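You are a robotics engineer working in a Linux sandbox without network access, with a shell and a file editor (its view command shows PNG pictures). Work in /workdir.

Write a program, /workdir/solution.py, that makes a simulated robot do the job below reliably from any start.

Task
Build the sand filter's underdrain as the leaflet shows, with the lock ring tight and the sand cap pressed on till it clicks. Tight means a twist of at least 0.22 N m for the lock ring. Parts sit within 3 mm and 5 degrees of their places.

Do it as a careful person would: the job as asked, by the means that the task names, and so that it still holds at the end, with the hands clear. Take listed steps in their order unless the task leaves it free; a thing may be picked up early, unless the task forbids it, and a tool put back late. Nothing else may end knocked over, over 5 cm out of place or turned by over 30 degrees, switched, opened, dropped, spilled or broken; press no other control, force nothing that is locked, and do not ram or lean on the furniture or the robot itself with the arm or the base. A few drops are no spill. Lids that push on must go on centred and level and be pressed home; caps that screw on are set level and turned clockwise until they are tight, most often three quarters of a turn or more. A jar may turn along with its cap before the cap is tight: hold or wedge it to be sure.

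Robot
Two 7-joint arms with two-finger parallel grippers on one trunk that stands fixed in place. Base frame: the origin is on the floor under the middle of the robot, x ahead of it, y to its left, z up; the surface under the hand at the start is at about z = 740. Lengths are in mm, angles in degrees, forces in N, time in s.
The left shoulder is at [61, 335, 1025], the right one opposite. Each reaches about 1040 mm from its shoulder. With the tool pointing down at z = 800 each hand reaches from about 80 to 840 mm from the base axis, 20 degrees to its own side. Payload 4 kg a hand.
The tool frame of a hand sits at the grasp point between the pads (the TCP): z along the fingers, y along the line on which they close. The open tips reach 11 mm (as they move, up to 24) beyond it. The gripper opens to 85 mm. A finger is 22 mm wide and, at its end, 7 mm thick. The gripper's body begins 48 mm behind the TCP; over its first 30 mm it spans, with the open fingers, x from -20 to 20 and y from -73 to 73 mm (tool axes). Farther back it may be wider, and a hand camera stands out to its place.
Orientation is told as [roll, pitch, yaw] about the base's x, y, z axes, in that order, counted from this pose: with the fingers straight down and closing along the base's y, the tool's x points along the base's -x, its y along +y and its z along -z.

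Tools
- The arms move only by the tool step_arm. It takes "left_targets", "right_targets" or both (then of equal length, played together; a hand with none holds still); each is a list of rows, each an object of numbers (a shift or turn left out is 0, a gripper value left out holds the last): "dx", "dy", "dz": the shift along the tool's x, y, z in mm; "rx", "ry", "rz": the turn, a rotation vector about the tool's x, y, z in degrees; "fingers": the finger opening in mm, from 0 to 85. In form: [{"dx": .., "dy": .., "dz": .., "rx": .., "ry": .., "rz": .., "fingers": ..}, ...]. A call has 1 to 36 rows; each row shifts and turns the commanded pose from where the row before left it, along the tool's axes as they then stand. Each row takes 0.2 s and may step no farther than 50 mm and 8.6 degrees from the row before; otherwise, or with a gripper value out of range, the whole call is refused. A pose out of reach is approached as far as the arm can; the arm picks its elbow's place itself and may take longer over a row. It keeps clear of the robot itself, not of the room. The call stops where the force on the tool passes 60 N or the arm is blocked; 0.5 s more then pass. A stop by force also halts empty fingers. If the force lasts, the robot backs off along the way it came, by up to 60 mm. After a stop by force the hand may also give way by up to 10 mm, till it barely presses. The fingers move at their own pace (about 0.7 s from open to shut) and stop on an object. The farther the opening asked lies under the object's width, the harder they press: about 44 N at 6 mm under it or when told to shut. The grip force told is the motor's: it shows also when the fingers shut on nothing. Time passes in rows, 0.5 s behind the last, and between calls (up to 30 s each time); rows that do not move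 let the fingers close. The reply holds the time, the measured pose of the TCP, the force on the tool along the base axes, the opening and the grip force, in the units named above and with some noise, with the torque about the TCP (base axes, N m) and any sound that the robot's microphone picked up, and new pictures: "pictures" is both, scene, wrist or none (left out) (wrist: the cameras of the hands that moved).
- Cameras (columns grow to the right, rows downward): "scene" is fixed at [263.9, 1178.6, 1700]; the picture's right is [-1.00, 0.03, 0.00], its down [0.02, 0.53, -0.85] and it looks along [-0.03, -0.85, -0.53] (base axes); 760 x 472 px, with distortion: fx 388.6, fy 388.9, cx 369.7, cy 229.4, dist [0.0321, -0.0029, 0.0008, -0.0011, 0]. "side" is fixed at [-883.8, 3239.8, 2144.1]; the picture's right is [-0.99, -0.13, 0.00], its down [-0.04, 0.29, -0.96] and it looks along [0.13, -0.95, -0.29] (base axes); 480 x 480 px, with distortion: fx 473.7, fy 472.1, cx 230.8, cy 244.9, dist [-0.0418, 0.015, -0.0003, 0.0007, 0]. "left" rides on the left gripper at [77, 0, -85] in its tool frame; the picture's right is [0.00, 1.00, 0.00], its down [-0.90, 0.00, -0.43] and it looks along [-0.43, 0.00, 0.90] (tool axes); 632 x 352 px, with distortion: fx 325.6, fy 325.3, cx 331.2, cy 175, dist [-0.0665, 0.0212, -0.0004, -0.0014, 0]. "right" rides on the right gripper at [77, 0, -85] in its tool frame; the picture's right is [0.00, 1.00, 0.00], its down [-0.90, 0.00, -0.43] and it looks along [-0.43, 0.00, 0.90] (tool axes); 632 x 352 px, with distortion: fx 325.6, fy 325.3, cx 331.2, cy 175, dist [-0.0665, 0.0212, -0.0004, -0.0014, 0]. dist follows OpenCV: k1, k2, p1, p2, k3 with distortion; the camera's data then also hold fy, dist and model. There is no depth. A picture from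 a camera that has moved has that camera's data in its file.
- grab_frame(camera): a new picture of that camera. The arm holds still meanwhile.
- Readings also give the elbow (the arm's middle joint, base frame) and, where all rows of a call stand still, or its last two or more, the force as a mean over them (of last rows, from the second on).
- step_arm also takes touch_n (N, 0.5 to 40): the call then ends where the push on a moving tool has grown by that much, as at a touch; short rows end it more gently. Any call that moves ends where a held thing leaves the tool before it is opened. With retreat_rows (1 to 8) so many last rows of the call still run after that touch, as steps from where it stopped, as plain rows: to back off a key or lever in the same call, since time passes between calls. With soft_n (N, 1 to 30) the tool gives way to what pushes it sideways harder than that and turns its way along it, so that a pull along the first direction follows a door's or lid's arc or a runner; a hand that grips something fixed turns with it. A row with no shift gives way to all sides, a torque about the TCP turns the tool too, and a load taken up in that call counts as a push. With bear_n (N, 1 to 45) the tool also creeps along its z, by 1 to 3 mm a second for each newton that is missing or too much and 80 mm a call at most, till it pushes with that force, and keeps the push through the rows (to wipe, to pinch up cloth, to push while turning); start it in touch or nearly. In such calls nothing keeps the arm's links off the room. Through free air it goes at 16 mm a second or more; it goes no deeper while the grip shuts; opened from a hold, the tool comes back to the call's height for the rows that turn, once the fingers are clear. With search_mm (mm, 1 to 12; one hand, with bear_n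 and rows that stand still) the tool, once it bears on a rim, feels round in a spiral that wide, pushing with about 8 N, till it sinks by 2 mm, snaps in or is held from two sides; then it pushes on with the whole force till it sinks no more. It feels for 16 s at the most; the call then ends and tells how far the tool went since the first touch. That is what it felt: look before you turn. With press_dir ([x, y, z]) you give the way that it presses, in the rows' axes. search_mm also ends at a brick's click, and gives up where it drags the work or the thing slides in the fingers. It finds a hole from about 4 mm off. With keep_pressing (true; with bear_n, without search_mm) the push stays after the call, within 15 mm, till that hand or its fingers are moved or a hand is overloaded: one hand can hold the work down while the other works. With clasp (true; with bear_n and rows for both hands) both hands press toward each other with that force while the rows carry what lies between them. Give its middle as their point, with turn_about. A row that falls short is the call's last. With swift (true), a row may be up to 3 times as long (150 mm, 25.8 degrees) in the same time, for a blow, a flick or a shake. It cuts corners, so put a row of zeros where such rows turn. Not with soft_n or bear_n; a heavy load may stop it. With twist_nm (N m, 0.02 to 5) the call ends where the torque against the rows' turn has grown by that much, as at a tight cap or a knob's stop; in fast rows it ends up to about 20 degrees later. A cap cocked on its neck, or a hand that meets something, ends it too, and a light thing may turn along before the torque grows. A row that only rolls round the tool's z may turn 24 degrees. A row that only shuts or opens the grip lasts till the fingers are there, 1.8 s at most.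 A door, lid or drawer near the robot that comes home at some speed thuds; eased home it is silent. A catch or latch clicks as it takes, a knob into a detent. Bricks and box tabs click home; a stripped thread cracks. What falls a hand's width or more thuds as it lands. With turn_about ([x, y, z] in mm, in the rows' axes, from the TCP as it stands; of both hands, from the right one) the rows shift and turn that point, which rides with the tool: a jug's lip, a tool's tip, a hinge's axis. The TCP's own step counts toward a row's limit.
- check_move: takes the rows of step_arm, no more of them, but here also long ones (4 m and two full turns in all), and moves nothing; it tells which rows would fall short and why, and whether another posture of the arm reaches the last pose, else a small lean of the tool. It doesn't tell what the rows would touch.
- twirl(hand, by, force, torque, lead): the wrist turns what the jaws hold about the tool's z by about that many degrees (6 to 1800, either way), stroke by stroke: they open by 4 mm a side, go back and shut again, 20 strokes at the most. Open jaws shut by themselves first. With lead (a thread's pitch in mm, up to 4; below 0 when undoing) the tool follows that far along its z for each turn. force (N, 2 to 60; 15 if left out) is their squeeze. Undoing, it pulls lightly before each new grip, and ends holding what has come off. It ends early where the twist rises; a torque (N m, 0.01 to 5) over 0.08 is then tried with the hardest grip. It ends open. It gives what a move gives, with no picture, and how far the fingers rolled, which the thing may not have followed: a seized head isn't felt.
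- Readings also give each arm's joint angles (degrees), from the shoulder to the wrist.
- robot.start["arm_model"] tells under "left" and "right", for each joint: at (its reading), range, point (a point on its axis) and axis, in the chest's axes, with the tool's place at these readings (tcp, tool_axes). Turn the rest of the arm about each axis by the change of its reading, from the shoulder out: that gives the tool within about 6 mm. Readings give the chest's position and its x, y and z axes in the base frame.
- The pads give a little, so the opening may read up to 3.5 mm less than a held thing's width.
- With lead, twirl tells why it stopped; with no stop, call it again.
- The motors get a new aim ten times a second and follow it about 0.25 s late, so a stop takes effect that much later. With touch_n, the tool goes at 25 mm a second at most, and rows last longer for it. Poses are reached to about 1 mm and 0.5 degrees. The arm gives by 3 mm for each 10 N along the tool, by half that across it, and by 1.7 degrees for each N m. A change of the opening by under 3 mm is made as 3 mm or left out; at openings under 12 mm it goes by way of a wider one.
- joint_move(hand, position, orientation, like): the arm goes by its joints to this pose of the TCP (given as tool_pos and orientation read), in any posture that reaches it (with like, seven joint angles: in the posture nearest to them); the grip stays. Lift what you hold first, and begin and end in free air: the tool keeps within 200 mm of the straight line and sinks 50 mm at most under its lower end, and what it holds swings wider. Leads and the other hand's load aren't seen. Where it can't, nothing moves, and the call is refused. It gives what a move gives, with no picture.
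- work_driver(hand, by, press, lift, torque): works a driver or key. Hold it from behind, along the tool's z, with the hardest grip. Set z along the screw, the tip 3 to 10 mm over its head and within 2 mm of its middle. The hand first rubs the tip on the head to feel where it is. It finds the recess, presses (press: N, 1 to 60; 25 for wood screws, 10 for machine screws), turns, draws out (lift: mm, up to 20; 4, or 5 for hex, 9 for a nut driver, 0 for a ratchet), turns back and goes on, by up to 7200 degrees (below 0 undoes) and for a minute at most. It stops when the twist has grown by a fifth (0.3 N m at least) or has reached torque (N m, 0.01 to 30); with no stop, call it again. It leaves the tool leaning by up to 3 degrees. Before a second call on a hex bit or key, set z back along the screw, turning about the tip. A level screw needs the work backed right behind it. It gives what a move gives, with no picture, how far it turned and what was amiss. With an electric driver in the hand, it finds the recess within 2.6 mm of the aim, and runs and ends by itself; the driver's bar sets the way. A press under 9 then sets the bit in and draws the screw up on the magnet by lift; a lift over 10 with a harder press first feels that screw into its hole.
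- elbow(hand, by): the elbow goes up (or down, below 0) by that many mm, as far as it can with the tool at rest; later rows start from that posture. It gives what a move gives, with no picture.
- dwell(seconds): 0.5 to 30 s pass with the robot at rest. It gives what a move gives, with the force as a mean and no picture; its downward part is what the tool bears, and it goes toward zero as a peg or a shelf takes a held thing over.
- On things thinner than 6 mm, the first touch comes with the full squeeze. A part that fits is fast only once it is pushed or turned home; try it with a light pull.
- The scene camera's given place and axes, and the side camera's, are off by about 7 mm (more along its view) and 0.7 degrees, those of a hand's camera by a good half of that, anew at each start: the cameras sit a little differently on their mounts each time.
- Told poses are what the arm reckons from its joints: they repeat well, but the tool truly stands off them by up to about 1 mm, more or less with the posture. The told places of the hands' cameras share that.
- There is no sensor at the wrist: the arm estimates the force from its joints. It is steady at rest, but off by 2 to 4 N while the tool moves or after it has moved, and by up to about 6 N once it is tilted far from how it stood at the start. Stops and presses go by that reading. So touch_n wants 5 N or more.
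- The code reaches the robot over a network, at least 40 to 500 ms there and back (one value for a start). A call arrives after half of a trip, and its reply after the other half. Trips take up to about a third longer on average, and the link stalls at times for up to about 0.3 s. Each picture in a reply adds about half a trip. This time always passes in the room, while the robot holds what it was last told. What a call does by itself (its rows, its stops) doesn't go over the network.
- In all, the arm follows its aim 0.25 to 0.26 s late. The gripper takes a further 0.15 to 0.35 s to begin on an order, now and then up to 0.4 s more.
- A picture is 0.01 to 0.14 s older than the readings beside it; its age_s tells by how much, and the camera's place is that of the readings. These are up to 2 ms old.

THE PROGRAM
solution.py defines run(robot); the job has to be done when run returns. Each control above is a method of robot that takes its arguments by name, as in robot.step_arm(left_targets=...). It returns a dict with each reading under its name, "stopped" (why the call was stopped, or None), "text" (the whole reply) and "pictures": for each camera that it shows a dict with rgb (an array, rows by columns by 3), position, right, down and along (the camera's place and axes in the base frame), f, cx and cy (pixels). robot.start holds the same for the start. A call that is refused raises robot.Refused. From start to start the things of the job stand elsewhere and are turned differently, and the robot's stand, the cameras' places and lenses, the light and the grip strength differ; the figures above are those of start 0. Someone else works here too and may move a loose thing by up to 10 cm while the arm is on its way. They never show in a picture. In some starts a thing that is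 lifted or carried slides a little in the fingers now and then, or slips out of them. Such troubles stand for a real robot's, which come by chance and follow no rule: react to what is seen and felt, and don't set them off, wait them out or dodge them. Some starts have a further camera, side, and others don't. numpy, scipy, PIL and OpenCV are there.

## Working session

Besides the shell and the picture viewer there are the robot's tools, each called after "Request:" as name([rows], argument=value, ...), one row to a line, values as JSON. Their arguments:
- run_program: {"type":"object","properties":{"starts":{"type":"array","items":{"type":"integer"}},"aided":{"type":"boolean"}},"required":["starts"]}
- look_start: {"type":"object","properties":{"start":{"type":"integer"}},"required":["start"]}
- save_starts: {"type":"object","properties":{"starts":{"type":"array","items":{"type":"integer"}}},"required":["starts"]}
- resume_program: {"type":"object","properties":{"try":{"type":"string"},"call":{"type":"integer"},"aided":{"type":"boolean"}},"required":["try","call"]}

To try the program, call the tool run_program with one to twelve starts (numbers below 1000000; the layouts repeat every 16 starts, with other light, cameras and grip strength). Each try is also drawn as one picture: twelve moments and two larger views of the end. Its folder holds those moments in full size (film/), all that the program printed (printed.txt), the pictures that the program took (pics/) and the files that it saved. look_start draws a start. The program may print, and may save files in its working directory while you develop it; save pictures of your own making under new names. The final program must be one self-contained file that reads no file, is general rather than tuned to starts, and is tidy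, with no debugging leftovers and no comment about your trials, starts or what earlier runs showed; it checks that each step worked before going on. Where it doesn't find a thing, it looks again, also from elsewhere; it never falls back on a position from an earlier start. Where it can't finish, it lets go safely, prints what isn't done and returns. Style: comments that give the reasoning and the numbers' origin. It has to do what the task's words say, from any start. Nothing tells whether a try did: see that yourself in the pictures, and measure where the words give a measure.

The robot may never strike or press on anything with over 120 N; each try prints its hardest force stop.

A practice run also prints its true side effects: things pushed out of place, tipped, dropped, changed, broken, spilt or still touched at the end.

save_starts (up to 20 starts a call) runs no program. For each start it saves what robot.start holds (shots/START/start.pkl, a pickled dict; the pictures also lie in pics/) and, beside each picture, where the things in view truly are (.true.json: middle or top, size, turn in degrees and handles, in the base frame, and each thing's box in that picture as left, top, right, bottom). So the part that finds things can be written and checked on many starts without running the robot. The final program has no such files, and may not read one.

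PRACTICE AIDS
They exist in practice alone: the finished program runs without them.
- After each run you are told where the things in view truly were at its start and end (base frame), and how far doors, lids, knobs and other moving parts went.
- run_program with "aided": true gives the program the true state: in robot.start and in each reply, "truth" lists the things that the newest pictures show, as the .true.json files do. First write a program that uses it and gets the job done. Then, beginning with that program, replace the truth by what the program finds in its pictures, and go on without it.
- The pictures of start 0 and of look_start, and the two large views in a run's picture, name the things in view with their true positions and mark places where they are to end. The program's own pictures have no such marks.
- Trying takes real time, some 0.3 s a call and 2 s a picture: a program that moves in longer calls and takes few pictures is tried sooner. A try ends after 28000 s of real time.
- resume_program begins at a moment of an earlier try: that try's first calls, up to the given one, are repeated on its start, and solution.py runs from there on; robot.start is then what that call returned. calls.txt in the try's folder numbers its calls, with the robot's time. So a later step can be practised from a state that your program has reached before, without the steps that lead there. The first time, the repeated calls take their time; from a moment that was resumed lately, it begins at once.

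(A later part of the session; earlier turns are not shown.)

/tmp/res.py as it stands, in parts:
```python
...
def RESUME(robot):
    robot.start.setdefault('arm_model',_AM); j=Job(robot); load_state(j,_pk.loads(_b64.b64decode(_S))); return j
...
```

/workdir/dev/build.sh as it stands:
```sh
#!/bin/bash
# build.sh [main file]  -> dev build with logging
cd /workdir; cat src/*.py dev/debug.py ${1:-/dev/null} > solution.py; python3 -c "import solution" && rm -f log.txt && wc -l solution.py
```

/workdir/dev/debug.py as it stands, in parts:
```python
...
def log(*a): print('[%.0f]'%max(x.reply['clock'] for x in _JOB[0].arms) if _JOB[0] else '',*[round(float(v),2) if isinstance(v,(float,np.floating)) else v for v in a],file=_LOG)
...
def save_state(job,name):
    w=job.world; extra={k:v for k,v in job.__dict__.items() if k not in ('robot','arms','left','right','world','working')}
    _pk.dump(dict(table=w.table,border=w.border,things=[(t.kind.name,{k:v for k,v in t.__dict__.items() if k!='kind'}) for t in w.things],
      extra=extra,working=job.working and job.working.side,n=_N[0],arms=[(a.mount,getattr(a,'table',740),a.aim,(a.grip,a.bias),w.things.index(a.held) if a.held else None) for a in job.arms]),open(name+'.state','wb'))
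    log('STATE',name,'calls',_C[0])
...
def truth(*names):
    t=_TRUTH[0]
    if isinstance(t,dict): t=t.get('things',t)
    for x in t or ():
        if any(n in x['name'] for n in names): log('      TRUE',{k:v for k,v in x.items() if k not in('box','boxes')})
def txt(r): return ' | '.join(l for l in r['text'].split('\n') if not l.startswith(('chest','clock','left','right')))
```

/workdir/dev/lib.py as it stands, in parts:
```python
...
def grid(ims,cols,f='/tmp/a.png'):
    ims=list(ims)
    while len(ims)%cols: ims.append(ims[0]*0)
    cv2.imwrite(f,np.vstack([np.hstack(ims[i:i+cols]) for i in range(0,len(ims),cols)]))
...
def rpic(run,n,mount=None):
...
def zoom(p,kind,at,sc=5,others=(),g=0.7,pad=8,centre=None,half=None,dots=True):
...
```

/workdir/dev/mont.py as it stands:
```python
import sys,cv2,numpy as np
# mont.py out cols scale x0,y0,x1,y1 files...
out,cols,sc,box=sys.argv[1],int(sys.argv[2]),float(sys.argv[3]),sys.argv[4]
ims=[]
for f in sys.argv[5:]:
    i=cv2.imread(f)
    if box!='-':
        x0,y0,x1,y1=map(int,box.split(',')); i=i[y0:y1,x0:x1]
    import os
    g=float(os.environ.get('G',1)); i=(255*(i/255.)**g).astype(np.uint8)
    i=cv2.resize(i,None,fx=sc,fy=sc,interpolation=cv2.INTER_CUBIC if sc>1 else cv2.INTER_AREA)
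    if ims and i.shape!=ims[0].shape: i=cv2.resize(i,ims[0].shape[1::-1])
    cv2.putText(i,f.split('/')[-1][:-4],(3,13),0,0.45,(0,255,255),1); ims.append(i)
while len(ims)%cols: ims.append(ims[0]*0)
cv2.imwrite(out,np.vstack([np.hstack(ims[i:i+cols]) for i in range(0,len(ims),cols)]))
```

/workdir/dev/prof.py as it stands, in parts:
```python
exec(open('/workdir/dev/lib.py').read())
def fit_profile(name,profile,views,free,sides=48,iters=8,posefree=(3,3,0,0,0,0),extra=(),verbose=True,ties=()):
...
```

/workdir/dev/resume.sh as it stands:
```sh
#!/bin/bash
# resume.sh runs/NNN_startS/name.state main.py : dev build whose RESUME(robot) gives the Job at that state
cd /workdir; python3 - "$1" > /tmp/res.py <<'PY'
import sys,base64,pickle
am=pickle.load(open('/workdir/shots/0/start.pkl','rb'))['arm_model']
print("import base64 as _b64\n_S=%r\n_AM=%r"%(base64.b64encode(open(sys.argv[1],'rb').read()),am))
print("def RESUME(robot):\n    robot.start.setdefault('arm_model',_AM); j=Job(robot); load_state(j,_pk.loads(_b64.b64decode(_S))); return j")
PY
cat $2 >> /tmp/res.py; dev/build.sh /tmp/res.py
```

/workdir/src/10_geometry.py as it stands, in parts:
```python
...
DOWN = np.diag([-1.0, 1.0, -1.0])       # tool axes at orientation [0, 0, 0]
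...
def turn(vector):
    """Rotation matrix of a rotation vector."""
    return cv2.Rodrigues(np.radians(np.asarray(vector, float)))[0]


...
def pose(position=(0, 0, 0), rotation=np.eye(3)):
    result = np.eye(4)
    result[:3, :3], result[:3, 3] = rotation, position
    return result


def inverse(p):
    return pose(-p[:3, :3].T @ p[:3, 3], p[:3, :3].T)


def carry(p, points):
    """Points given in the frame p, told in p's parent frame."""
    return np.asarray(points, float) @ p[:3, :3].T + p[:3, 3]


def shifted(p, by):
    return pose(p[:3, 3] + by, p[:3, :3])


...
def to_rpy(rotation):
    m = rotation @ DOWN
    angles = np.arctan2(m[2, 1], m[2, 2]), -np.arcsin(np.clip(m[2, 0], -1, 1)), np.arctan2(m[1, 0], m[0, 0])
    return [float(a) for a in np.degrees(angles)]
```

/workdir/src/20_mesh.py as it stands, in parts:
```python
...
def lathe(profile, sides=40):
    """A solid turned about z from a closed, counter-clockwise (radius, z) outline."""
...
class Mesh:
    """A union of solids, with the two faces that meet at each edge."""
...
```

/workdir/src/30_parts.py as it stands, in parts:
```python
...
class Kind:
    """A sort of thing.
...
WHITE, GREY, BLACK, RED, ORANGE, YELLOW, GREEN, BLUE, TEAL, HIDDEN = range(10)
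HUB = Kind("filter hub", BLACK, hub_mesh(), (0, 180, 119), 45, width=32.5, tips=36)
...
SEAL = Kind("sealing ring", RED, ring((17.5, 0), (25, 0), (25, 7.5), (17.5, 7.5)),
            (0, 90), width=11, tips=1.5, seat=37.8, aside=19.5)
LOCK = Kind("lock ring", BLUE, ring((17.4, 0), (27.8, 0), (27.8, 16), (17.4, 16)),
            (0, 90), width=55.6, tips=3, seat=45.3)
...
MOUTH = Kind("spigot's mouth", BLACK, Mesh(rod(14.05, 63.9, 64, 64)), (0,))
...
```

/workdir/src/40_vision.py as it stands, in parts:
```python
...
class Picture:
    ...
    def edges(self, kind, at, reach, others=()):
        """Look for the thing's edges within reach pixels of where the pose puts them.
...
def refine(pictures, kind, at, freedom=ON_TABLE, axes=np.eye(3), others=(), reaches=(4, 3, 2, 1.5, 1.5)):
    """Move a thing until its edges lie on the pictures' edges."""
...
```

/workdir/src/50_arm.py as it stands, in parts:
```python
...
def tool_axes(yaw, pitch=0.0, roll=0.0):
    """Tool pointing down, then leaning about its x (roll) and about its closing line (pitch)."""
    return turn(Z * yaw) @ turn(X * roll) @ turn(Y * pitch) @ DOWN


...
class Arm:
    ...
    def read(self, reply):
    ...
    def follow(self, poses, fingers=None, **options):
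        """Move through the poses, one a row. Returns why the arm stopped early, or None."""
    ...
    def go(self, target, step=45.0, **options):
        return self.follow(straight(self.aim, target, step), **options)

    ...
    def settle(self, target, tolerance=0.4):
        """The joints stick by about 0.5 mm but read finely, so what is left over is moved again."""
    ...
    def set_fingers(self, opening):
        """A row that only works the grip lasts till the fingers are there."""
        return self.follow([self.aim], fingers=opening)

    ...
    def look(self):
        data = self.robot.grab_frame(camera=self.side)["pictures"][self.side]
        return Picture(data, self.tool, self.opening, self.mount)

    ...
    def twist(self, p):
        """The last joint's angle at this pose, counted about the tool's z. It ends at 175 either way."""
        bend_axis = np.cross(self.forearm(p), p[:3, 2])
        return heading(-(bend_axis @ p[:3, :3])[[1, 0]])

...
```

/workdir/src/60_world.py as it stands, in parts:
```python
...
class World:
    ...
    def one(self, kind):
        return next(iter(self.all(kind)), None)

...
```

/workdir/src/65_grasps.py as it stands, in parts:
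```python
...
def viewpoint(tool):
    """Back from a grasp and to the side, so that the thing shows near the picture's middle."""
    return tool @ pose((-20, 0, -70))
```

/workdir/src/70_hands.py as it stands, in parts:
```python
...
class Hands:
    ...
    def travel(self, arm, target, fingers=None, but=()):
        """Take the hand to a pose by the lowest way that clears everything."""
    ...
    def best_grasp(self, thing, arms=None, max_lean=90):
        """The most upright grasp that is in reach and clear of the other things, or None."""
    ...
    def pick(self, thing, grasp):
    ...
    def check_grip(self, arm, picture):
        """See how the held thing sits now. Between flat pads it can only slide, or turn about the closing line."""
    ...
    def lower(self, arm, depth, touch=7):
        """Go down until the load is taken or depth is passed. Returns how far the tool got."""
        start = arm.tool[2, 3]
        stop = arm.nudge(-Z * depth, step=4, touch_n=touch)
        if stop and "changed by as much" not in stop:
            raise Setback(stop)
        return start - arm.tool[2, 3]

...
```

View /tmp/a.png

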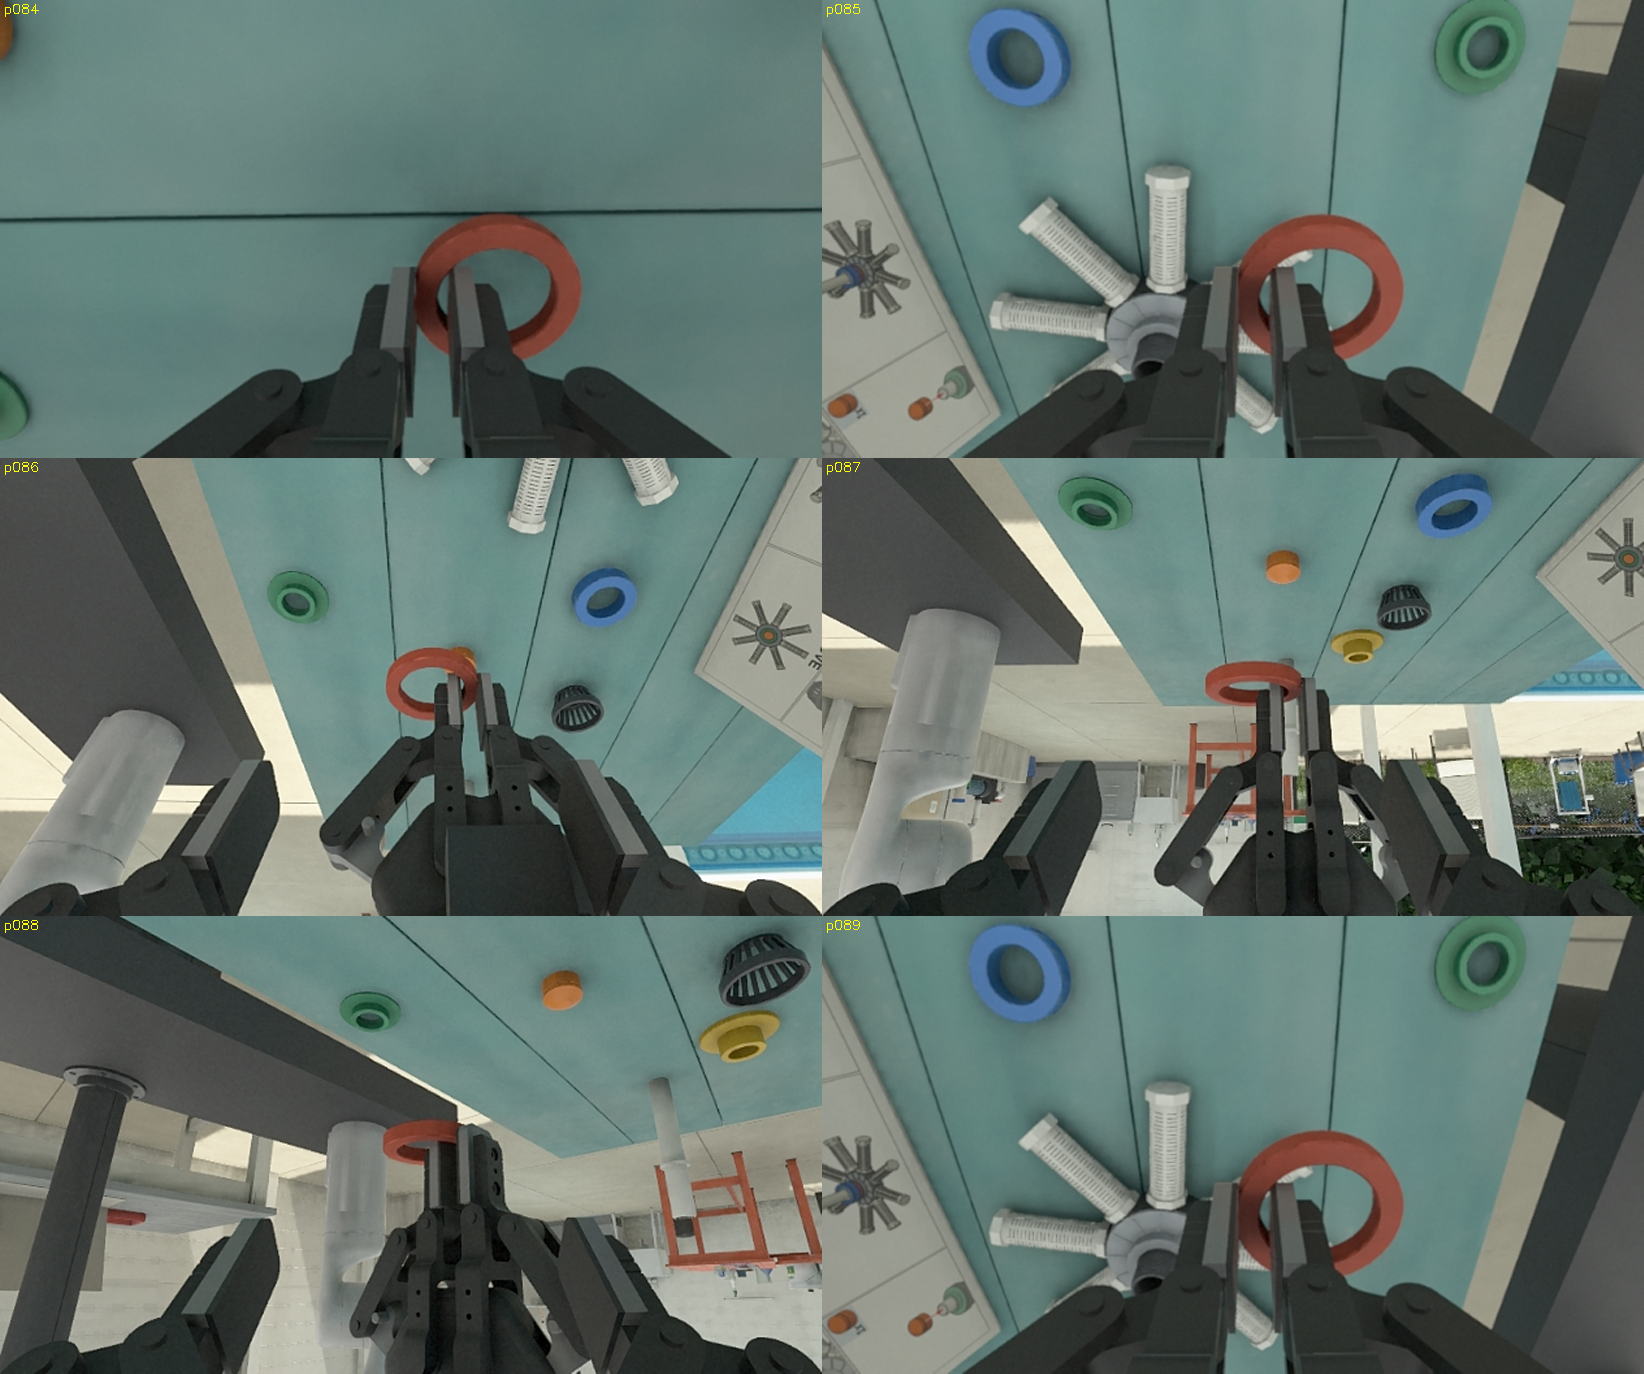

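```bash
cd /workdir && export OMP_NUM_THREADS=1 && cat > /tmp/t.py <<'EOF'
exec(open('/workdir/dev/lib.py').read())
def oval(sx,sy,ri=17.5,ro=25,h=7.5):
    pts,f=lathe([(ri,0),(ro,0),(ro,h),(ri,h)],40)
    r=np.hypot(pts[:,0],pts[:,1]); u=pts[:,:2]/r[:,None]
    pts[:,:2]+=u*(sx,sy)
    return Kind('o',RED,Mesh((pts,f)),(0,),period=180)
def err(ps,k,at):
    e=[p.edges(k,at,2) for p in ps]
    o=np.concatenate([x.offset for x in e]); w=np.concatenate([x.weight*np.where(x.contour,1,.5) for x in e])
    return np.sum(w*np.minimum(np.abs(o),1))/w.sum()
ims=[]
for run,ns in (('016_start3',(84,)),('016_start3',(85,)),('016_start3',(89,)),('016_start3',(86,87)),('014_start3',(84,)),('013_start3',(84,))):
    ps=[rpic(run,n)[0] for n in ns]; p,w=rpic(run,ns[0]); tool=p.tool if p.side=='right' else rpic(run,85)[0].tool
    at0=pose(w.held.pose[:3,3],tool[:3,:3]@DOWN)
    res=[]
    for sx in (0,.5,1,1.5,2):
        for sy in (0,-.5,-1,-1.5,-2,-2.5):
            k=oval(sx,sy); f=refine(ps,k,at0,(5,5,5,5,5,0),tool[:3,:3],reaches=(6,4,3,2,1.5,1.5))
            res.append((err(ps,k,f.pose),sx,sy,k,f))
    res.sort(key=lambda r:r[0])
    for e,sx,sy,k,f in res[:3]+[r for r in res if r[1]==0 and r[2]==0]:
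        g=inverse(tool)@f.pose
        print(run,ns,'%.3f'%e,sx,sy,'%.2f'%f.support,g[:3,3],'axis',np.degrees(g[:2,2]))
    ims.append(zoom(ps[-1],res[0][3],res[0][4].pose,4,half=69))
grid(ims,3)
EOF
python3 /tmp/t.py
```

```text
016_start3 (84,) 0.341 0 0 0.97 [-0.71 19.09 27.86] axis [ 1.57 -0.67]
016_start3 (84,) 0.392 0.5 0 0.97 [-1.02 19.18 28.17] axis [ 0.46 -0.94]
016_start3 (84,) 0.462 0 -0.5 0.93 [ 0.18 18.95 26.38] axis [ 1.16 -1.21]
016_start3 (84,) 0.341 0 0 0.97 [-0.71 19.09 27.86] axis [ 1.57 -0.67]
016_start3 (85,) 0.385 0 0 0.98 [-0.84 19.15 27.88] axis [ 1.75 -0.6 ]
016_start3 (85,) 0.429 0.5 0 0.94 [-1.22 19.27 28.28] axis [ 0.67 -0.56]
016_start3 (85,) 0.493 1 0 0.94 [-1.51 19.33 28.51] axis [-0.38 -0.46]
016_start3 (85,) 0.385 0 0 0.98 [-0.84 19.15 27.88] axis [ 1.75 -0.6 ]
016_start3 (89,) 0.398 0 0 0.98 [-0.83 19.18 27.87] axis [ 1.67 -0.62]
016_start3 (89,) 0.438 0.5 0 0.94 [-1.22 19.29 28.3 ] axis [ 0.57 -0.64]
016_start3 (89,) 0.491 0 -0.5 0.92 [-0.13 19.12 26.65] axis [ 1.46 -0.71]
016_start3 (89,) 0.398 0 0 0.98 [-0.83 19.18 27.87] axis [ 1.67 -0.62]Traceback (most recent call last):
  File "/tmp/t.py", line 14, in <module>
    at0=pose(w.held.pose[:3,3],tool[:3,:3]@DOWN)
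             ^^^^^^^^^^^
AttributeError: 'NoneType' object has no attribute 'pose'
```

View /tmp/a.png

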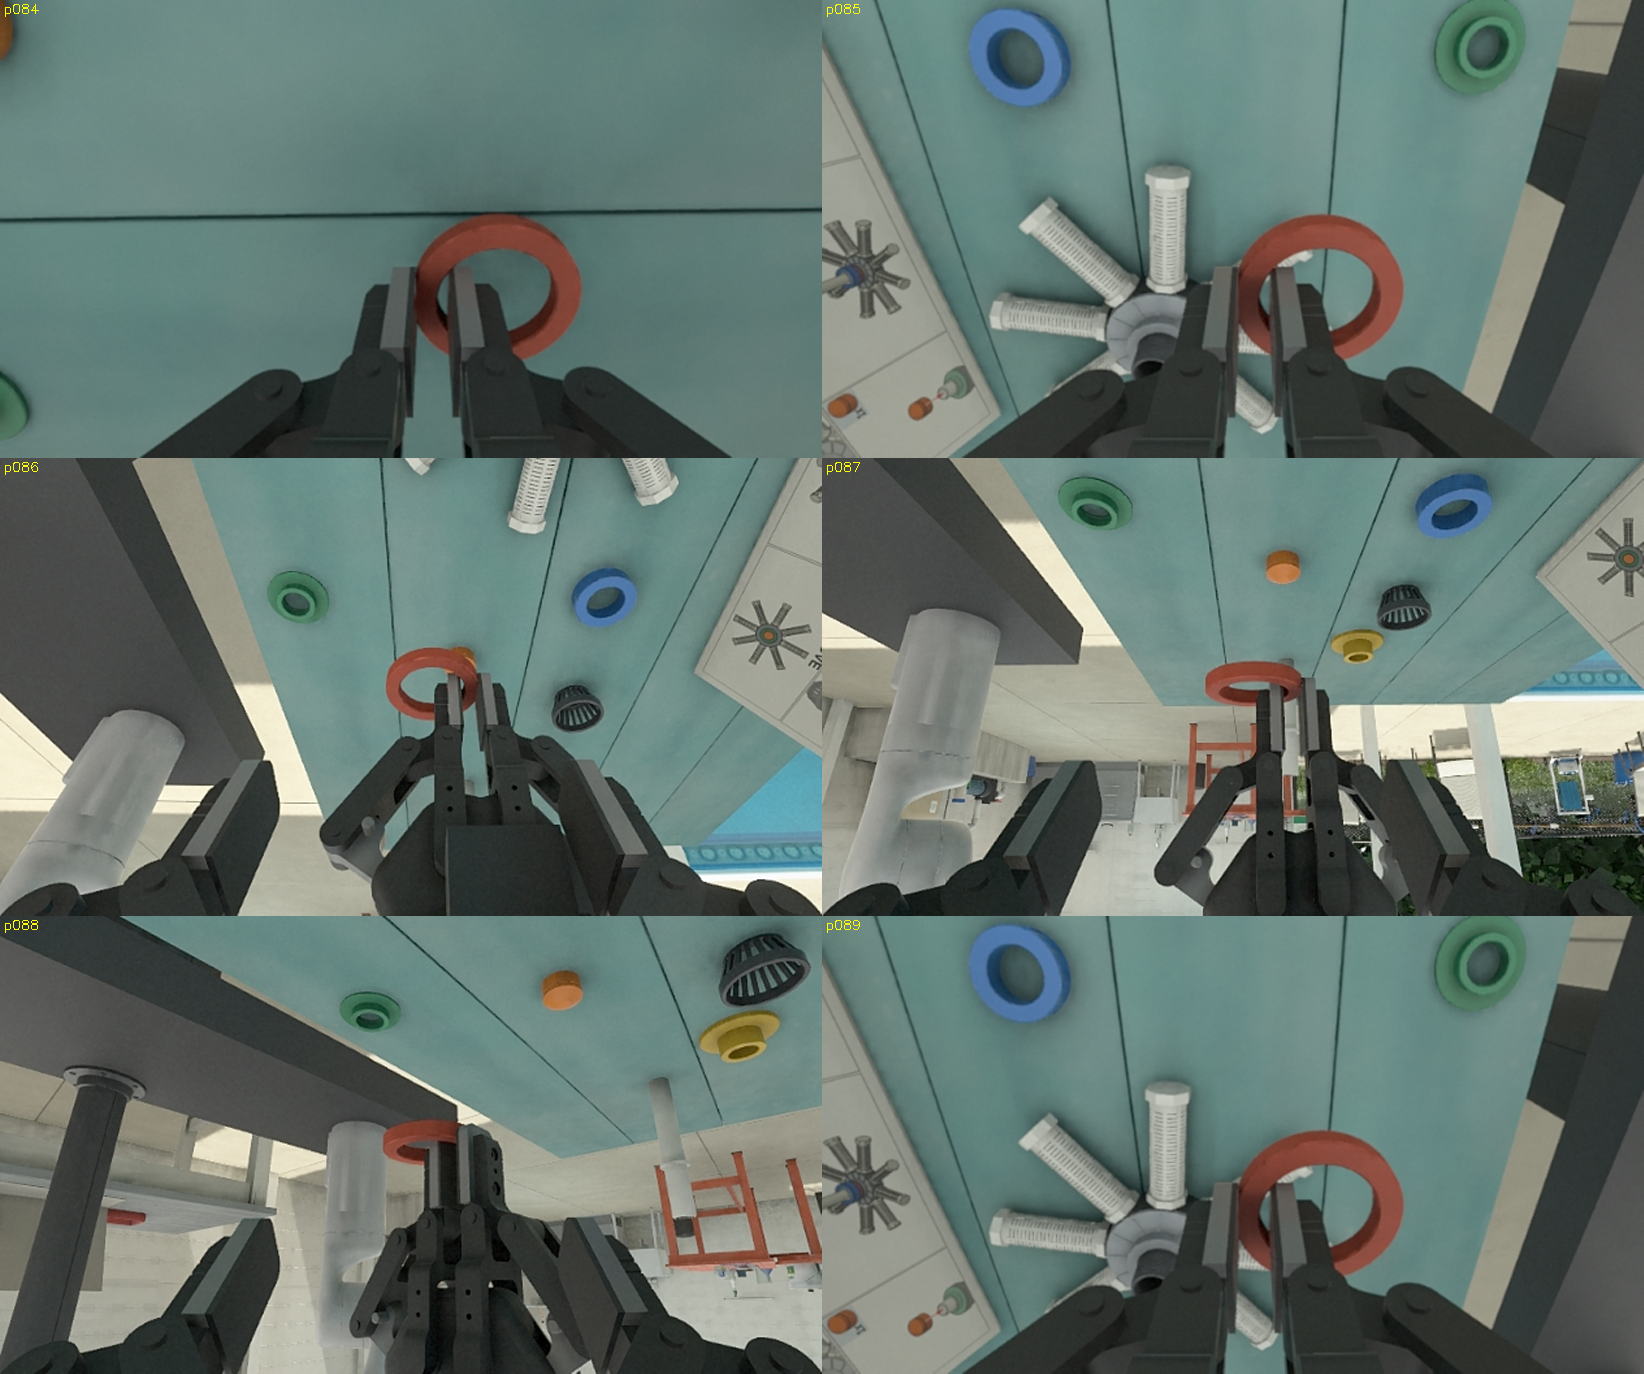

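```bash
cd /workdir && export OMP_NUM_THREADS=1 && sed -i 's/w.held.pose/w.one(SEAL).pose/; s/for sx in (0,.5,1,1.5,2)/for sx in (0,1)/; s/for sy in (0,-.5,-1,-1.5,-2,-2.5)/for sy in (0,-1,-2)/' /tmp/t.py && python3 /tmp/t.py
```

```text
016_start3 (84,) 0.341 0 0 0.97 [-0.71 19.09 27.86] axis [ 1.57 -0.67]
016_start3 (84,) 0.462 1 0 0.95 [-1.16 19.22 28.37] axis [-0.84 -1.1 ]
016_start3 (84,) 0.551 0 -1 0.89 [ 1.05 18.83 25.01] axis [ 0.78 -1.34]
016_start3 (84,) 0.341 0 0 0.97 [-0.71 19.09 27.86] axis [ 1.57 -0.67]
016_start3 (85,) 0.385 0 0 0.98 [-0.84 19.15 27.88] axis [ 1.75 -0.6 ]
016_start3 (85,) 0.493 1 0 0.94 [-1.51 19.33 28.51] axis [-0.38 -0.46]
016_start3 (85,) 0.595 0 -1 0.84 [ 0.62 19.04 25.37] axis [ 1.23 -0.87]
016_start3 (85,) 0.385 0 0 0.98 [-0.84 19.15 27.88] axis [ 1.75 -0.6 ]
016_start3 (89,) 0.398 0 0 0.98 [-0.83 19.18 27.87] axis [ 1.67 -0.62]
016_start3 (89,) 0.510 1 0 0.95 [-1.49 19.34 28.47] axis [-0.43 -0.49]
016_start3 (89,) 0.599 0 -1 0.84 [ 0.61 19.06 25.38] axis [ 1.23 -0.82]
016_start3 (89,) 0.398 0 0 0.98 [-0.83 19.18 27.87] axis [ 1.67 -0.62]
016_start3 (86, 87) 0.361 0 0 0.88 [ 0.12 18.69 26.08] axis [0.07 0.09]
016_start3 (86, 87) 0.415 1 0 0.83 [ 0.27 18.64 26.13] axis [1.11 0.21]
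016_start3 (86, 87) 0.452 0 -2 0.70 [-0.27 20.23 26.02] axis [ 0.11 -0.53]
016_start3 (86, 87) 0.361 0 0 0.88 [ 0.12 18.69 26.08] axis [0.07 0.09]
014_start3 (84,) 0.568 0 0 0.66 [ 1.02 19.33 26.68] axis [ 1.57 -2.18]
014_start3 (84,) 0.624 1 0 0.64 [ 0.28 19.4  26.05] axis [ 2.27 -2.61]
014_start3 (84,) 0.642 1 -1 0.67 [ 0.07 18.79 28.72] axis [-0.78  2.32]
014_start3 (84,) 0.568 0 0 0.66 [ 1.02 19.33 26.68] axis [ 1.57 -2.18]
013_start3 (84,) 0.415 0 0 0.96 [-0.49 19.11 26.59] axis [ 1.26 -0.82]
013_start3 (84,) 0.512 1 0 0.94 [-0.83 19.21 27.02] axis [-1.37 -1.18]
013_start3 (84,) 0.583 0 -1 0.86 [ 0.79 19.07 24.33] axis [ 1.05 -0.99]
013_start3 (84,) 0.415 0 0 0.96 [-0.49 19.11 26.59] axis [ 1.26 -0.82]
```

View /tmp/a.png

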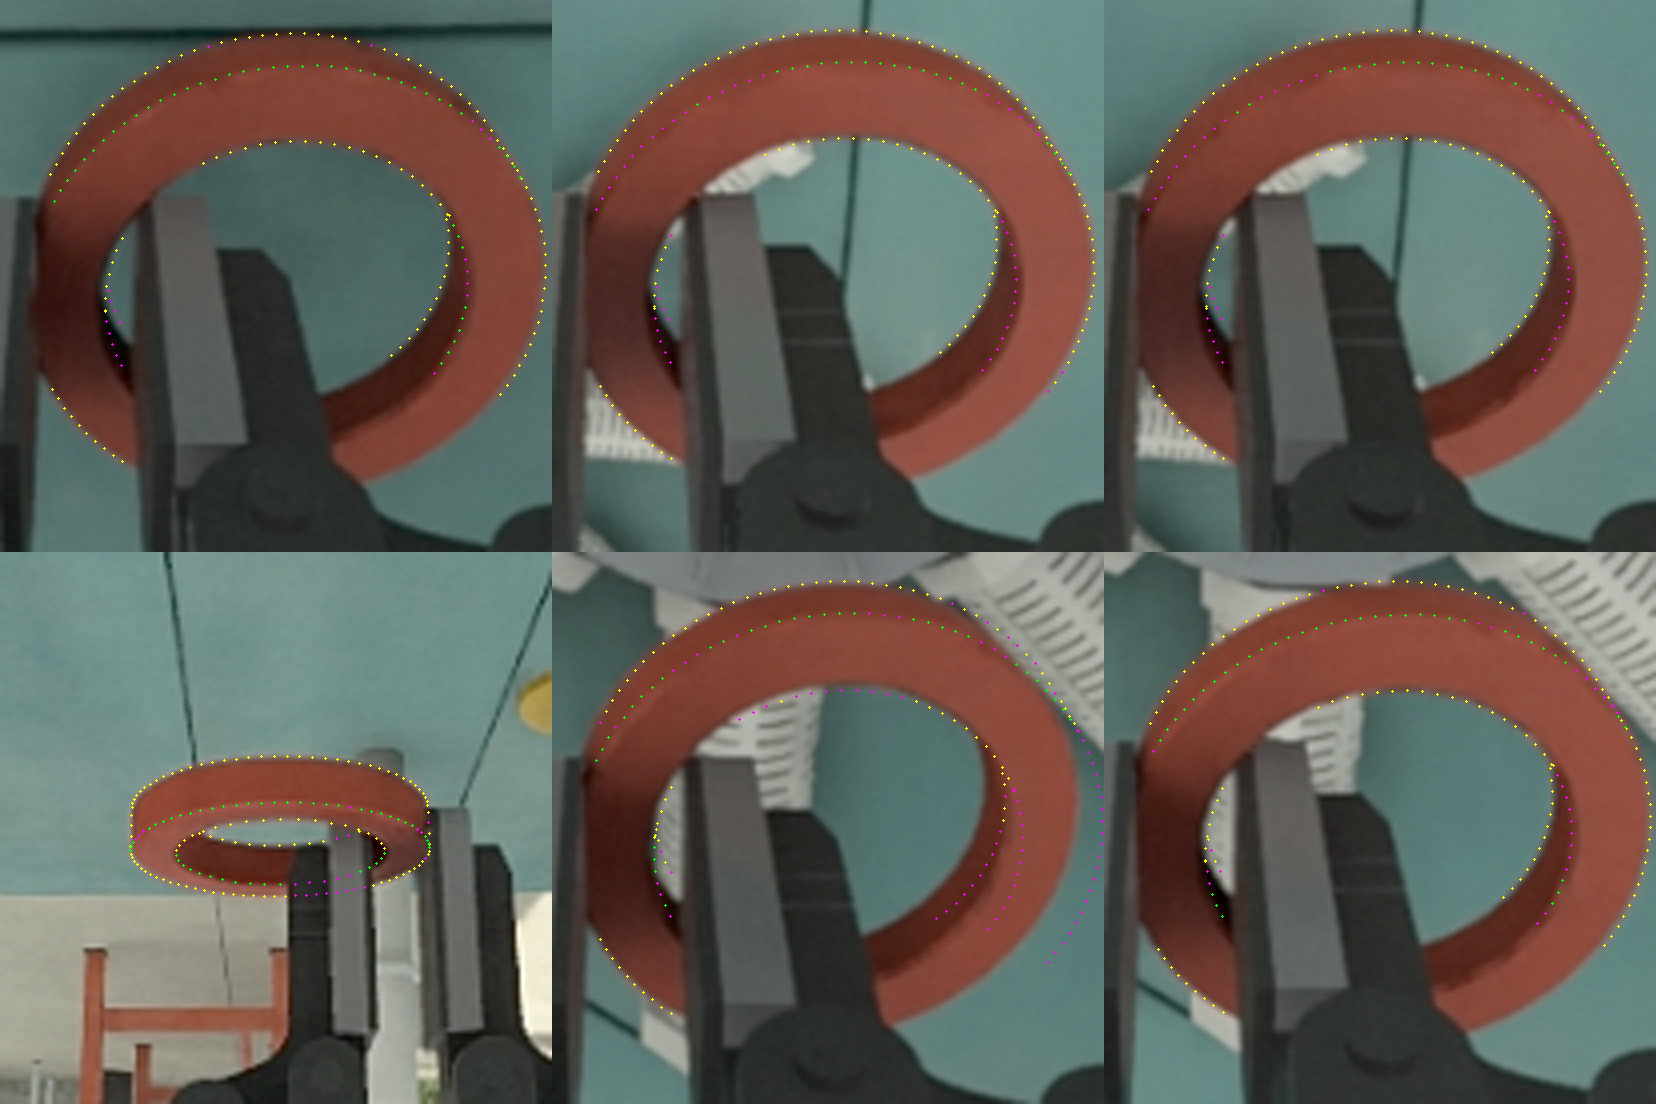

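```bash
cd /workdir && export OMP_NUM_THREADS=1 && sed -i 's/seat=37.8, aside=19.5/seat=37.8, aside=19.1/' src/30_parts.py && cat > dev/m_b.py <<'EOF'
def run(robot):
    import traceback
    j=RESUME(robot)
    try:
        w=j.world; thing=seal=w.one(SEAL); arm=j.right; post=w.one(HUB); kind=SEAL
        top = carry(post.pose, Z * post.kind.length)
        axes=tool_axes(-140)
        over = pose(top - axes @ arm.grip[:3, 3], axes)
        j.travel(arm, over @ pose((-kind.radius - 18, 0, -22)))
        picture = arm.look(); truth('seal','filter hub')
        j.check_grip(arm, picture)
        fit = refine([picture], MOUTH, post.pose, reaches=(5, 3, 2, 1.5)); post.pose=fit.pose
        log('mouth',fit.support,fit.pose[:3,3]); top = carry(post.pose, Z * post.kind.length)
        def at(out,up,tilt):
            r=axes@turn(X*tilt)
            return pose(top+axes[:,1]*out+Z*up-r@arm.grip[:3,3],r)
        def rep(s):
            arm.look(); truth('seal','filter hub'); log(s,(seal.pose[:3,3]-top)@axes,'far edge z',(seal.pose[:3,3]+arm.tool[:3,1]*17.5-top)[2],arm.force,arm.opening)
        arm.settle(at(2,9,12)); rep('a')
        base=arm.aim@inverse(at(2,9,12))
        arm.go(base@at(2,0.5,12),step=4); rep('b')
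        arm.go(base@at(-1.2,0.5,12),step=4); rep('c')
        log(arm.follow([base@at(-0.9,-0.5,8),base@at(-0.6,-1.5,4),base@at(-0.3,-2.2,2),base@at(-0.2,-4,1)],touch_n=6)); rep('d')
        arm.held=None; arm.set_fingers(18); rep('e')
        arm.go(viewpoint(arm.aim)); rep('f')
        seal.built_in=True; seal.pose=shifted(post.pose,Z*SEAL.seat)
        save_state(j,'seal')
    except Exception: print(traceback.format_exc()[-900:]); log(traceback.format_exc())
EOF
dev/resume.sh runs/016_start3/held.state dev/m_b.py
```

```text
1639 solution.py
```

Request:
resume_program(try="016_start3", call=269, aided=true)

```text
start 3: the program ran to its end; ended at 530 s after 17 calls; force stops 0; side effects: none; picture: runs/017_start3/film.png
truly, at the start (base frame, mm): filter hub middle [606.0, 113.0, 772.0], turned -104.0 degrees; slotted lateral middle [336.0, 166.0, 754.0], turned -167.0 degrees; slotted lateral middle [756.0, 300.0, 754.0], turned 149.0 degrees; slotted lateral middle [397.0, 282.0, 754.0], turned -63.0 degrees; slotted lateral middle [356.0, 8.0, 754.0], turned -96.0 degrees; slotted lateral middle [301.0, 296.0, 754.0], turned -49.0 degrees; slotted lateral middle [606.0, 426.0, 754.0], turned -6.0 degrees; slotted lateral middle [450.0, 81.0, 754.0], turned 129.0 degrees; slotted lateral middle [529.0, 315.0, 754.0], turned -46.0 degrees; hub cover middle [487.0, -104.0, 747.0], turned -168.0 degrees; standpipe middle [487.0, -455.0, 827.0], turned 102.0 degrees; diffuser basket middle [601.0, -262.0, 756.0], turned 101.0 degrees; diffuser shield middle [306.0, -123.0, 746.0], turned 94.0 degrees; lock ring middle [594.0, -118.0, 748.0], turned -97.0 degrees; sand cap middle [463.0, -200.0, 751.0], turned -58.0 degrees; leaflet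 middle [808.0, 0.0, 873.0], turned -85.0 degrees
truly, at the end (base frame, mm): filter hub middle [521.0, 89.0, 772.0], turned -97.0 degrees; slotted lateral middle [437.0, 99.0, 754.0], turned 173.0 degrees; slotted lateral middle [469.0, 155.0, 754.0], turned 128.0 degrees; slotted lateral middle [512.0, 5.0, 754.0], turned -95.0 degrees; slotted lateral middle [574.0, 23.0, 754.0], turned -51.0 degrees; slotted lateral middle [605.0, 77.0, 754.0], turned -8.0 degrees; slotted lateral middle [587.0, 140.0, 754.0], turned 38.0 degrees; slotted lateral middle [531.0, 172.0, 754.0], turned 84.0 degrees; slotted lateral middle [455.0, 37.0, 754.0], turned -142.0 degrees; hub cover middle [520.0, 89.0, 771.0], turned -153.0 degrees; sealing ring middle [519.0, 90.0, 782.0], turned 83.0 degrees; standpipe middle [487.0, -455.0, 827.0], turned 102.0 degrees; diffuser basket middle [601.0, -262.0, 756.0], turned 101.0 degrees; diffuser shield middle [306.0, -123.0, 746.0], turned 94.0 degrees; lock ring middle [594.0, -118.0, 748.0], turned -97.0 degrees; sand cap middle [463.0, -200.0, 751.0], turned -58.0 degrees
```

```bash
cd /workdir && export OMP_NUM_THREADS=1 && cat runs/017_start3/log.txt | cut -c1-220; G=0.7 python3 dev/mont.py /tmp/a.png 3 1.6 230,60,560,320 runs/017_start3/p09[1-6].png
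```

```text
[516]   pic 90 right [476.   75.7 853.4]
[516]       TRUE {'name': 'filter hub', 'centre': [521.0, 88.0, 772.0], 'size': [90.0, 90.0, 64.0], 'yaw': -97.0, 'tilt': 0, 'foot_top_z': [740.0, 804.0]}
[516]       TRUE {'name': 'sealing ring', 'centre': [488.0, 61.0, 828.0], 'size': [50.0, 50.0, 8.0], 'yaw': 85.0, 'tilt': 3, 'foot_top_z': [823.0, 834.0]}
[516]    grip [ 0.09 19.5  26.13] free 0.93 0.61 [-0.06 -0.56  2.25] [-0.01 -2.3   0.  ] 10.1
[516] mouth 1.0 [520.86  88.49 740.59]
[518]      settle [ 1.07 -0.46  0.32]
[519]      settle [-0.03  0.44 -0.68]
[520]      settle [-0.83  0.14 -0.48]
[521]      settle [0.27 0.04 0.02]
[521]   pic 91 right [513.5  96.6 845.3]
[521]       TRUE {'name': 'filter hub', 'centre': [521.0, 88.0, 772.0], 'size': [90.0, 90.0, 64.0], 'yaw': -97.0, 'tilt': 0, 'foot_top_z': [740.0, 804.0]}
[521]       TRUE {'name': 'sealing ring', 'centre': [522.0, 86.0, 817.0], 'size': [50.0, 50.0, 8.0], 'yaw': 84.0, 'tilt': 12, 'foot_top_z': [805.0, 828.0]}
[521] a [-0.26  1.64 -8.89] far edge z 5.13 [1.  0.4 0.6] 10.1
[523]   pic 92 right [513.5  96.7 836.8]
[523]       TRUE {'name': 'filter hub', 'centre': [521.0, 88.0, 772.0], 'size': [90.0, 90.0, 64.0], 'yaw': -97.0, 'tilt': 0, 'foot_top_z': [740.0, 804.0]}
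[523]       TRUE {'name': 'sealing ring', 'centre': [522.0, 87.0, 808.0], 'size': [50.0, 50.0, 8.0], 'yaw': 84.0, 'tilt': 12, 'foot_top_z': [797.0, 819.0]}
[523] b [-0.23  1.56 -0.39] far edge z -3.37 [ 0.5 -0.6  1.8] 10.1
[524]   pic 93 right [512.1  98.8 836.8]
[524]       TRUE {'name': 'filter hub', 'centre': [521.0, 89.0, 772.0], 'size': [90.0, 90.0, 64.0], 'yaw': -97.0, 'tilt': 0, 'foot_top_z': [740.0, 804.0]}
[524]       TRUE {'name': 'sealing ring', 'centre': [521.0, 89.0, 808.0], 'size': [50.0, 50.0, 8.0], 'yaw': 84.0, 'tilt': 12, 'foot_top_z': [797.0, 819.0]}
[524] c [ 0.1  -0.89 -0.41] far edge z -3.32 [ 2.6 -0.7  0.1] 10.1
[526] None
[526]   pic 94 right [508.3 103.2 829.7]
[526]       TRUE {'name': 'filter hub', 'centre': [521.0, 89.0, 772.0], 'size': [90.0, 90.0, 64.0], 'yaw': -97.0, 'tilt': 0, 'foot_top_z': [740.0, 804.0]}
[526]       TRUE {'name': 'sealing ring', 'centre': [520.0, 89.0, 804.0], 'size': [50.0, 50.0, 8.0], 'yaw': 85.0, 'tilt': 3, 'foot_top_z': [798.0, 810.0]}
[526] d [-0.07 -0.72  3.6 ] far edge z -3.91 [-0.1  0.   1.4] 10.1
[528]   pic 95 right [508.3 103.1 829.6]
[528]       TRUE {'name': 'filter hub', 'centre': [521.0, 89.0, 772.0], 'size': [90.0, 90.0, 64.0], 'yaw': -97.0, 'tilt': 0, 'foot_top_z': [740.0, 804.0]}
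[528]       TRUE {'name': 'sealing ring', 'centre': [519.0, 90.0, 782.0], 'size': [50.0, 50.0, 8.0], 'yaw': 83.0, 'tilt': 0, 'foot_top_z': [778.0, 786.0]}
[528] e [-0.07 -0.72  3.6 ] far edge z -3.91 [-0.1  0.   1.4] 18.0
[530]   pic 96 right [493.5  88.5 899.1]
[530]       TRUE {'name': 'filter hub', 'centre': [521.0, 89.0, 772.0], 'size': [90.0, 90.0, 64.0], 'yaw': -97.0, 'tilt': 0, 'foot_top_z': [740.0, 804.0]}
[530]       TRUE {'name': 'sealing ring', 'centre': [519.0, 90.0, 782.0], 'size': [50.0, 50.0, 8.0], 'yaw': 83.0, 'tilt': 0, 'foot_top_z': [778.0, 786.0]}
[530] f [-0.07 -0.72  3.6 ] far edge z -3.91 [ 1.5 -0.5 -0.7] 18.0
[530] STATE seal calls 17
```

View /tmp/a.png

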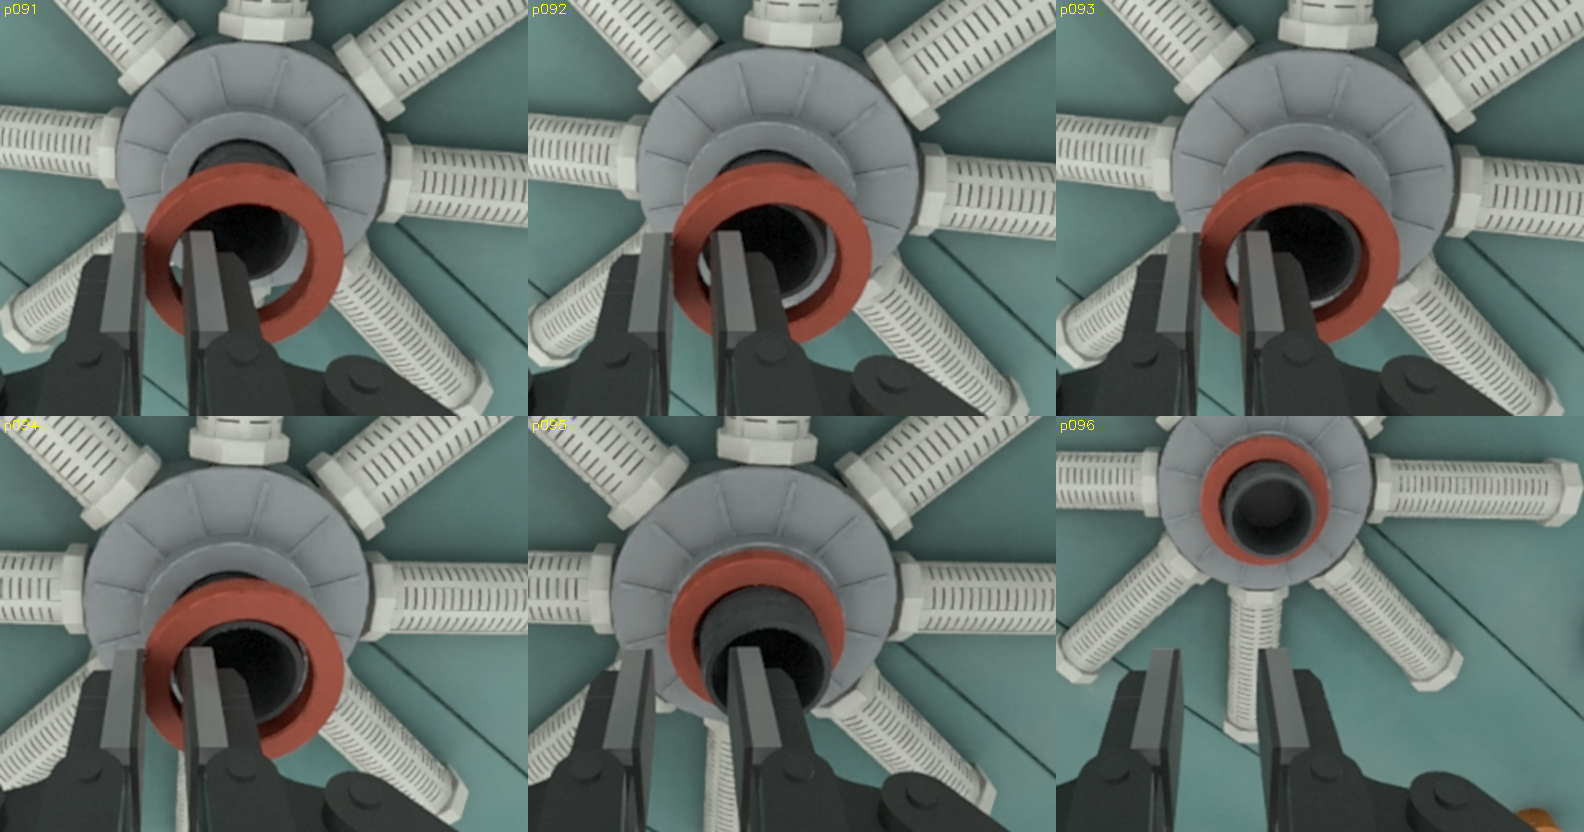

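```bash
cd /workdir && export OMP_NUM_THREADS=1 && cat > dev/m_b.py <<'EOF'
def run(robot):
    import traceback
    j=RESUME(robot)
    try:
        w=j.world; thing=w.one(LOCK); post=w.one(HUB); kind=LOCK
        arm=j.pick(thing,j.best_grasp(thing,max_lean=0))
        top = carry(post.pose, Z * post.kind.length)
        axes = min((tool_axes(yaw) for yaw in range(0, 360, 5)), key=lambda r: abs(arm.twist(pose(top, r)) + 150))
        over = pose(top - axes @ arm.grip[:3, 3], axes)
        j.travel(arm, over @ pose((-kind.radius - 18, 0, -22)))
        picture = arm.look(); truth('lock','filter hub')
        j.check_grip(arm, picture)
        fit = refine([picture], MOUTH, post.pose, reaches=(5, 3, 2, 1.5)); post.pose=fit.pose
        log('mouth',fit.support,fit.pose[:3,3],arm.joints); top = carry(post.pose, Z * post.kind.length)
        def rep(s,pic=False):
            log(s,'ring',thing.pose[:3,3]-post.pose[:3,3],'yaw',to_rpy(arm.tool[:3,:3])[2],'F',arm.force,'T',arm.reply[arm.side+'_torque'],'q7',arm.joints[6],arm.opening,txt(arm.reply)[:150])
            if pic: arm.look(); truth('lock','filter hub')
        def spin(a,**o): return arm.follow([arm.aim@pose(rotation=turn(Z*a/3*(i+1))) for i in range(3)]+[arm.aim@pose(rotation=turn(Z*a))]*2,**o)
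        arm.settle(pose(top + Z * 6 - axes @ arm.grip[:3, 3], axes)); rep('free')
        for a in (24,24,24,-24,-24,-24): spin(a); rep('air %d'%a)
        arm.settle(pose(top + Z * 6 - axes @ arm.grip[:3, 3], axes))
        j.lower(arm,30); rep('lowered',True); save_state(j,'lock')
        for k in range(12):
            if arm.joints[6]<-125: break
            spin(24,bear_n=5); rep(k,k%2)
        save_state(j,'turned')
    except Exception: print(traceback.format_exc()[-900:]); log(traceback.format_exc())
EOF
dev/resume.sh runs/017_start3/seal.state dev/m_b.py
```

```text
1638 solution.py
```

Request:
resume_program(try="017_start3", call=286, aided=true)

```text
start 3: the program ran to its end; ended at 593 s after 42 calls; force stops 0; side effects: drain ring is still touched; picture: runs/018_start3/film.png
truly, at the start (base frame, mm): filter hub middle [606.0, 113.0, 772.0], turned -104.0 degrees; slotted lateral middle [336.0, 166.0, 754.0], turned -167.0 degrees; slotted lateral middle [756.0, 300.0, 754.0], turned 149.0 degrees; slotted lateral middle [397.0, 282.0, 754.0], turned -63.0 degrees; slotted lateral middle [356.0, 8.0, 754.0], turned -96.0 degrees; slotted lateral middle [301.0, 296.0, 754.0], turned -49.0 degrees; slotted lateral middle [606.0, 426.0, 754.0], turned -6.0 degrees; slotted lateral middle [450.0, 81.0, 754.0], turned 129.0 degrees; slotted lateral middle [529.0, 315.0, 754.0], turned -46.0 degrees; hub cover middle [487.0, -104.0, 747.0], turned -168.0 degrees; standpipe middle [487.0, -455.0, 827.0], turned 102.0 degrees; diffuser basket middle [601.0, -262.0, 756.0], turned 101.0 degrees; diffuser shield middle [306.0, -123.0, 746.0], turned 94.0 degrees; lock ring middle [594.0, -118.0, 748.0], turned -97.0 degrees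; sand cap middle [463.0, -200.0, 751.0], turned -58.0 degrees; leaflet middle [808.0, 0.0, 873.0], turned -85.0 degrees
truly, at the end (base frame, mm): filter hub middle [521.0, 89.0, 772.0], turned -102.0 degrees; slotted lateral middle [438.0, 101.0, 754.0], turned 174.0 degrees; slotted lateral middle [471.0, 156.0, 754.0], turned 129.0 degrees; slotted lateral middle [508.0, 6.0, 754.0], turned -96.0 degrees; slotted lateral middle [570.0, 21.0, 754.0], turned -51.0 degrees; slotted lateral middle [603.0, 75.0, 754.0], turned -6.0 degrees; slotted lateral middle [588.0, 138.0, 754.0], turned 39.0 degrees; slotted lateral middle [534.0, 171.0, 754.0], turned 84.0 degrees; slotted lateral middle [453.0, 39.0, 754.0], turned -141.0 degrees; hub cover middle [520.0, 89.0, 771.0], turned -158.0 degrees; sealing ring middle [520.0, 88.0, 782.0], turned 73.0 degrees; standpipe middle [487.0, -455.0, 827.0], turned 102.0 degrees; diffuser basket middle [601.0, -262.0, 756.0], turned 101.0 degrees; lock ring middle [521.0, 89.0, 801.0], turned 156.0 degrees; sand cap middle [463.0, -200.0, 751.0], turned -58.0 degrees; leaflet middle [808.0, 0.0, 873.0], turned -85.0 degrees
```

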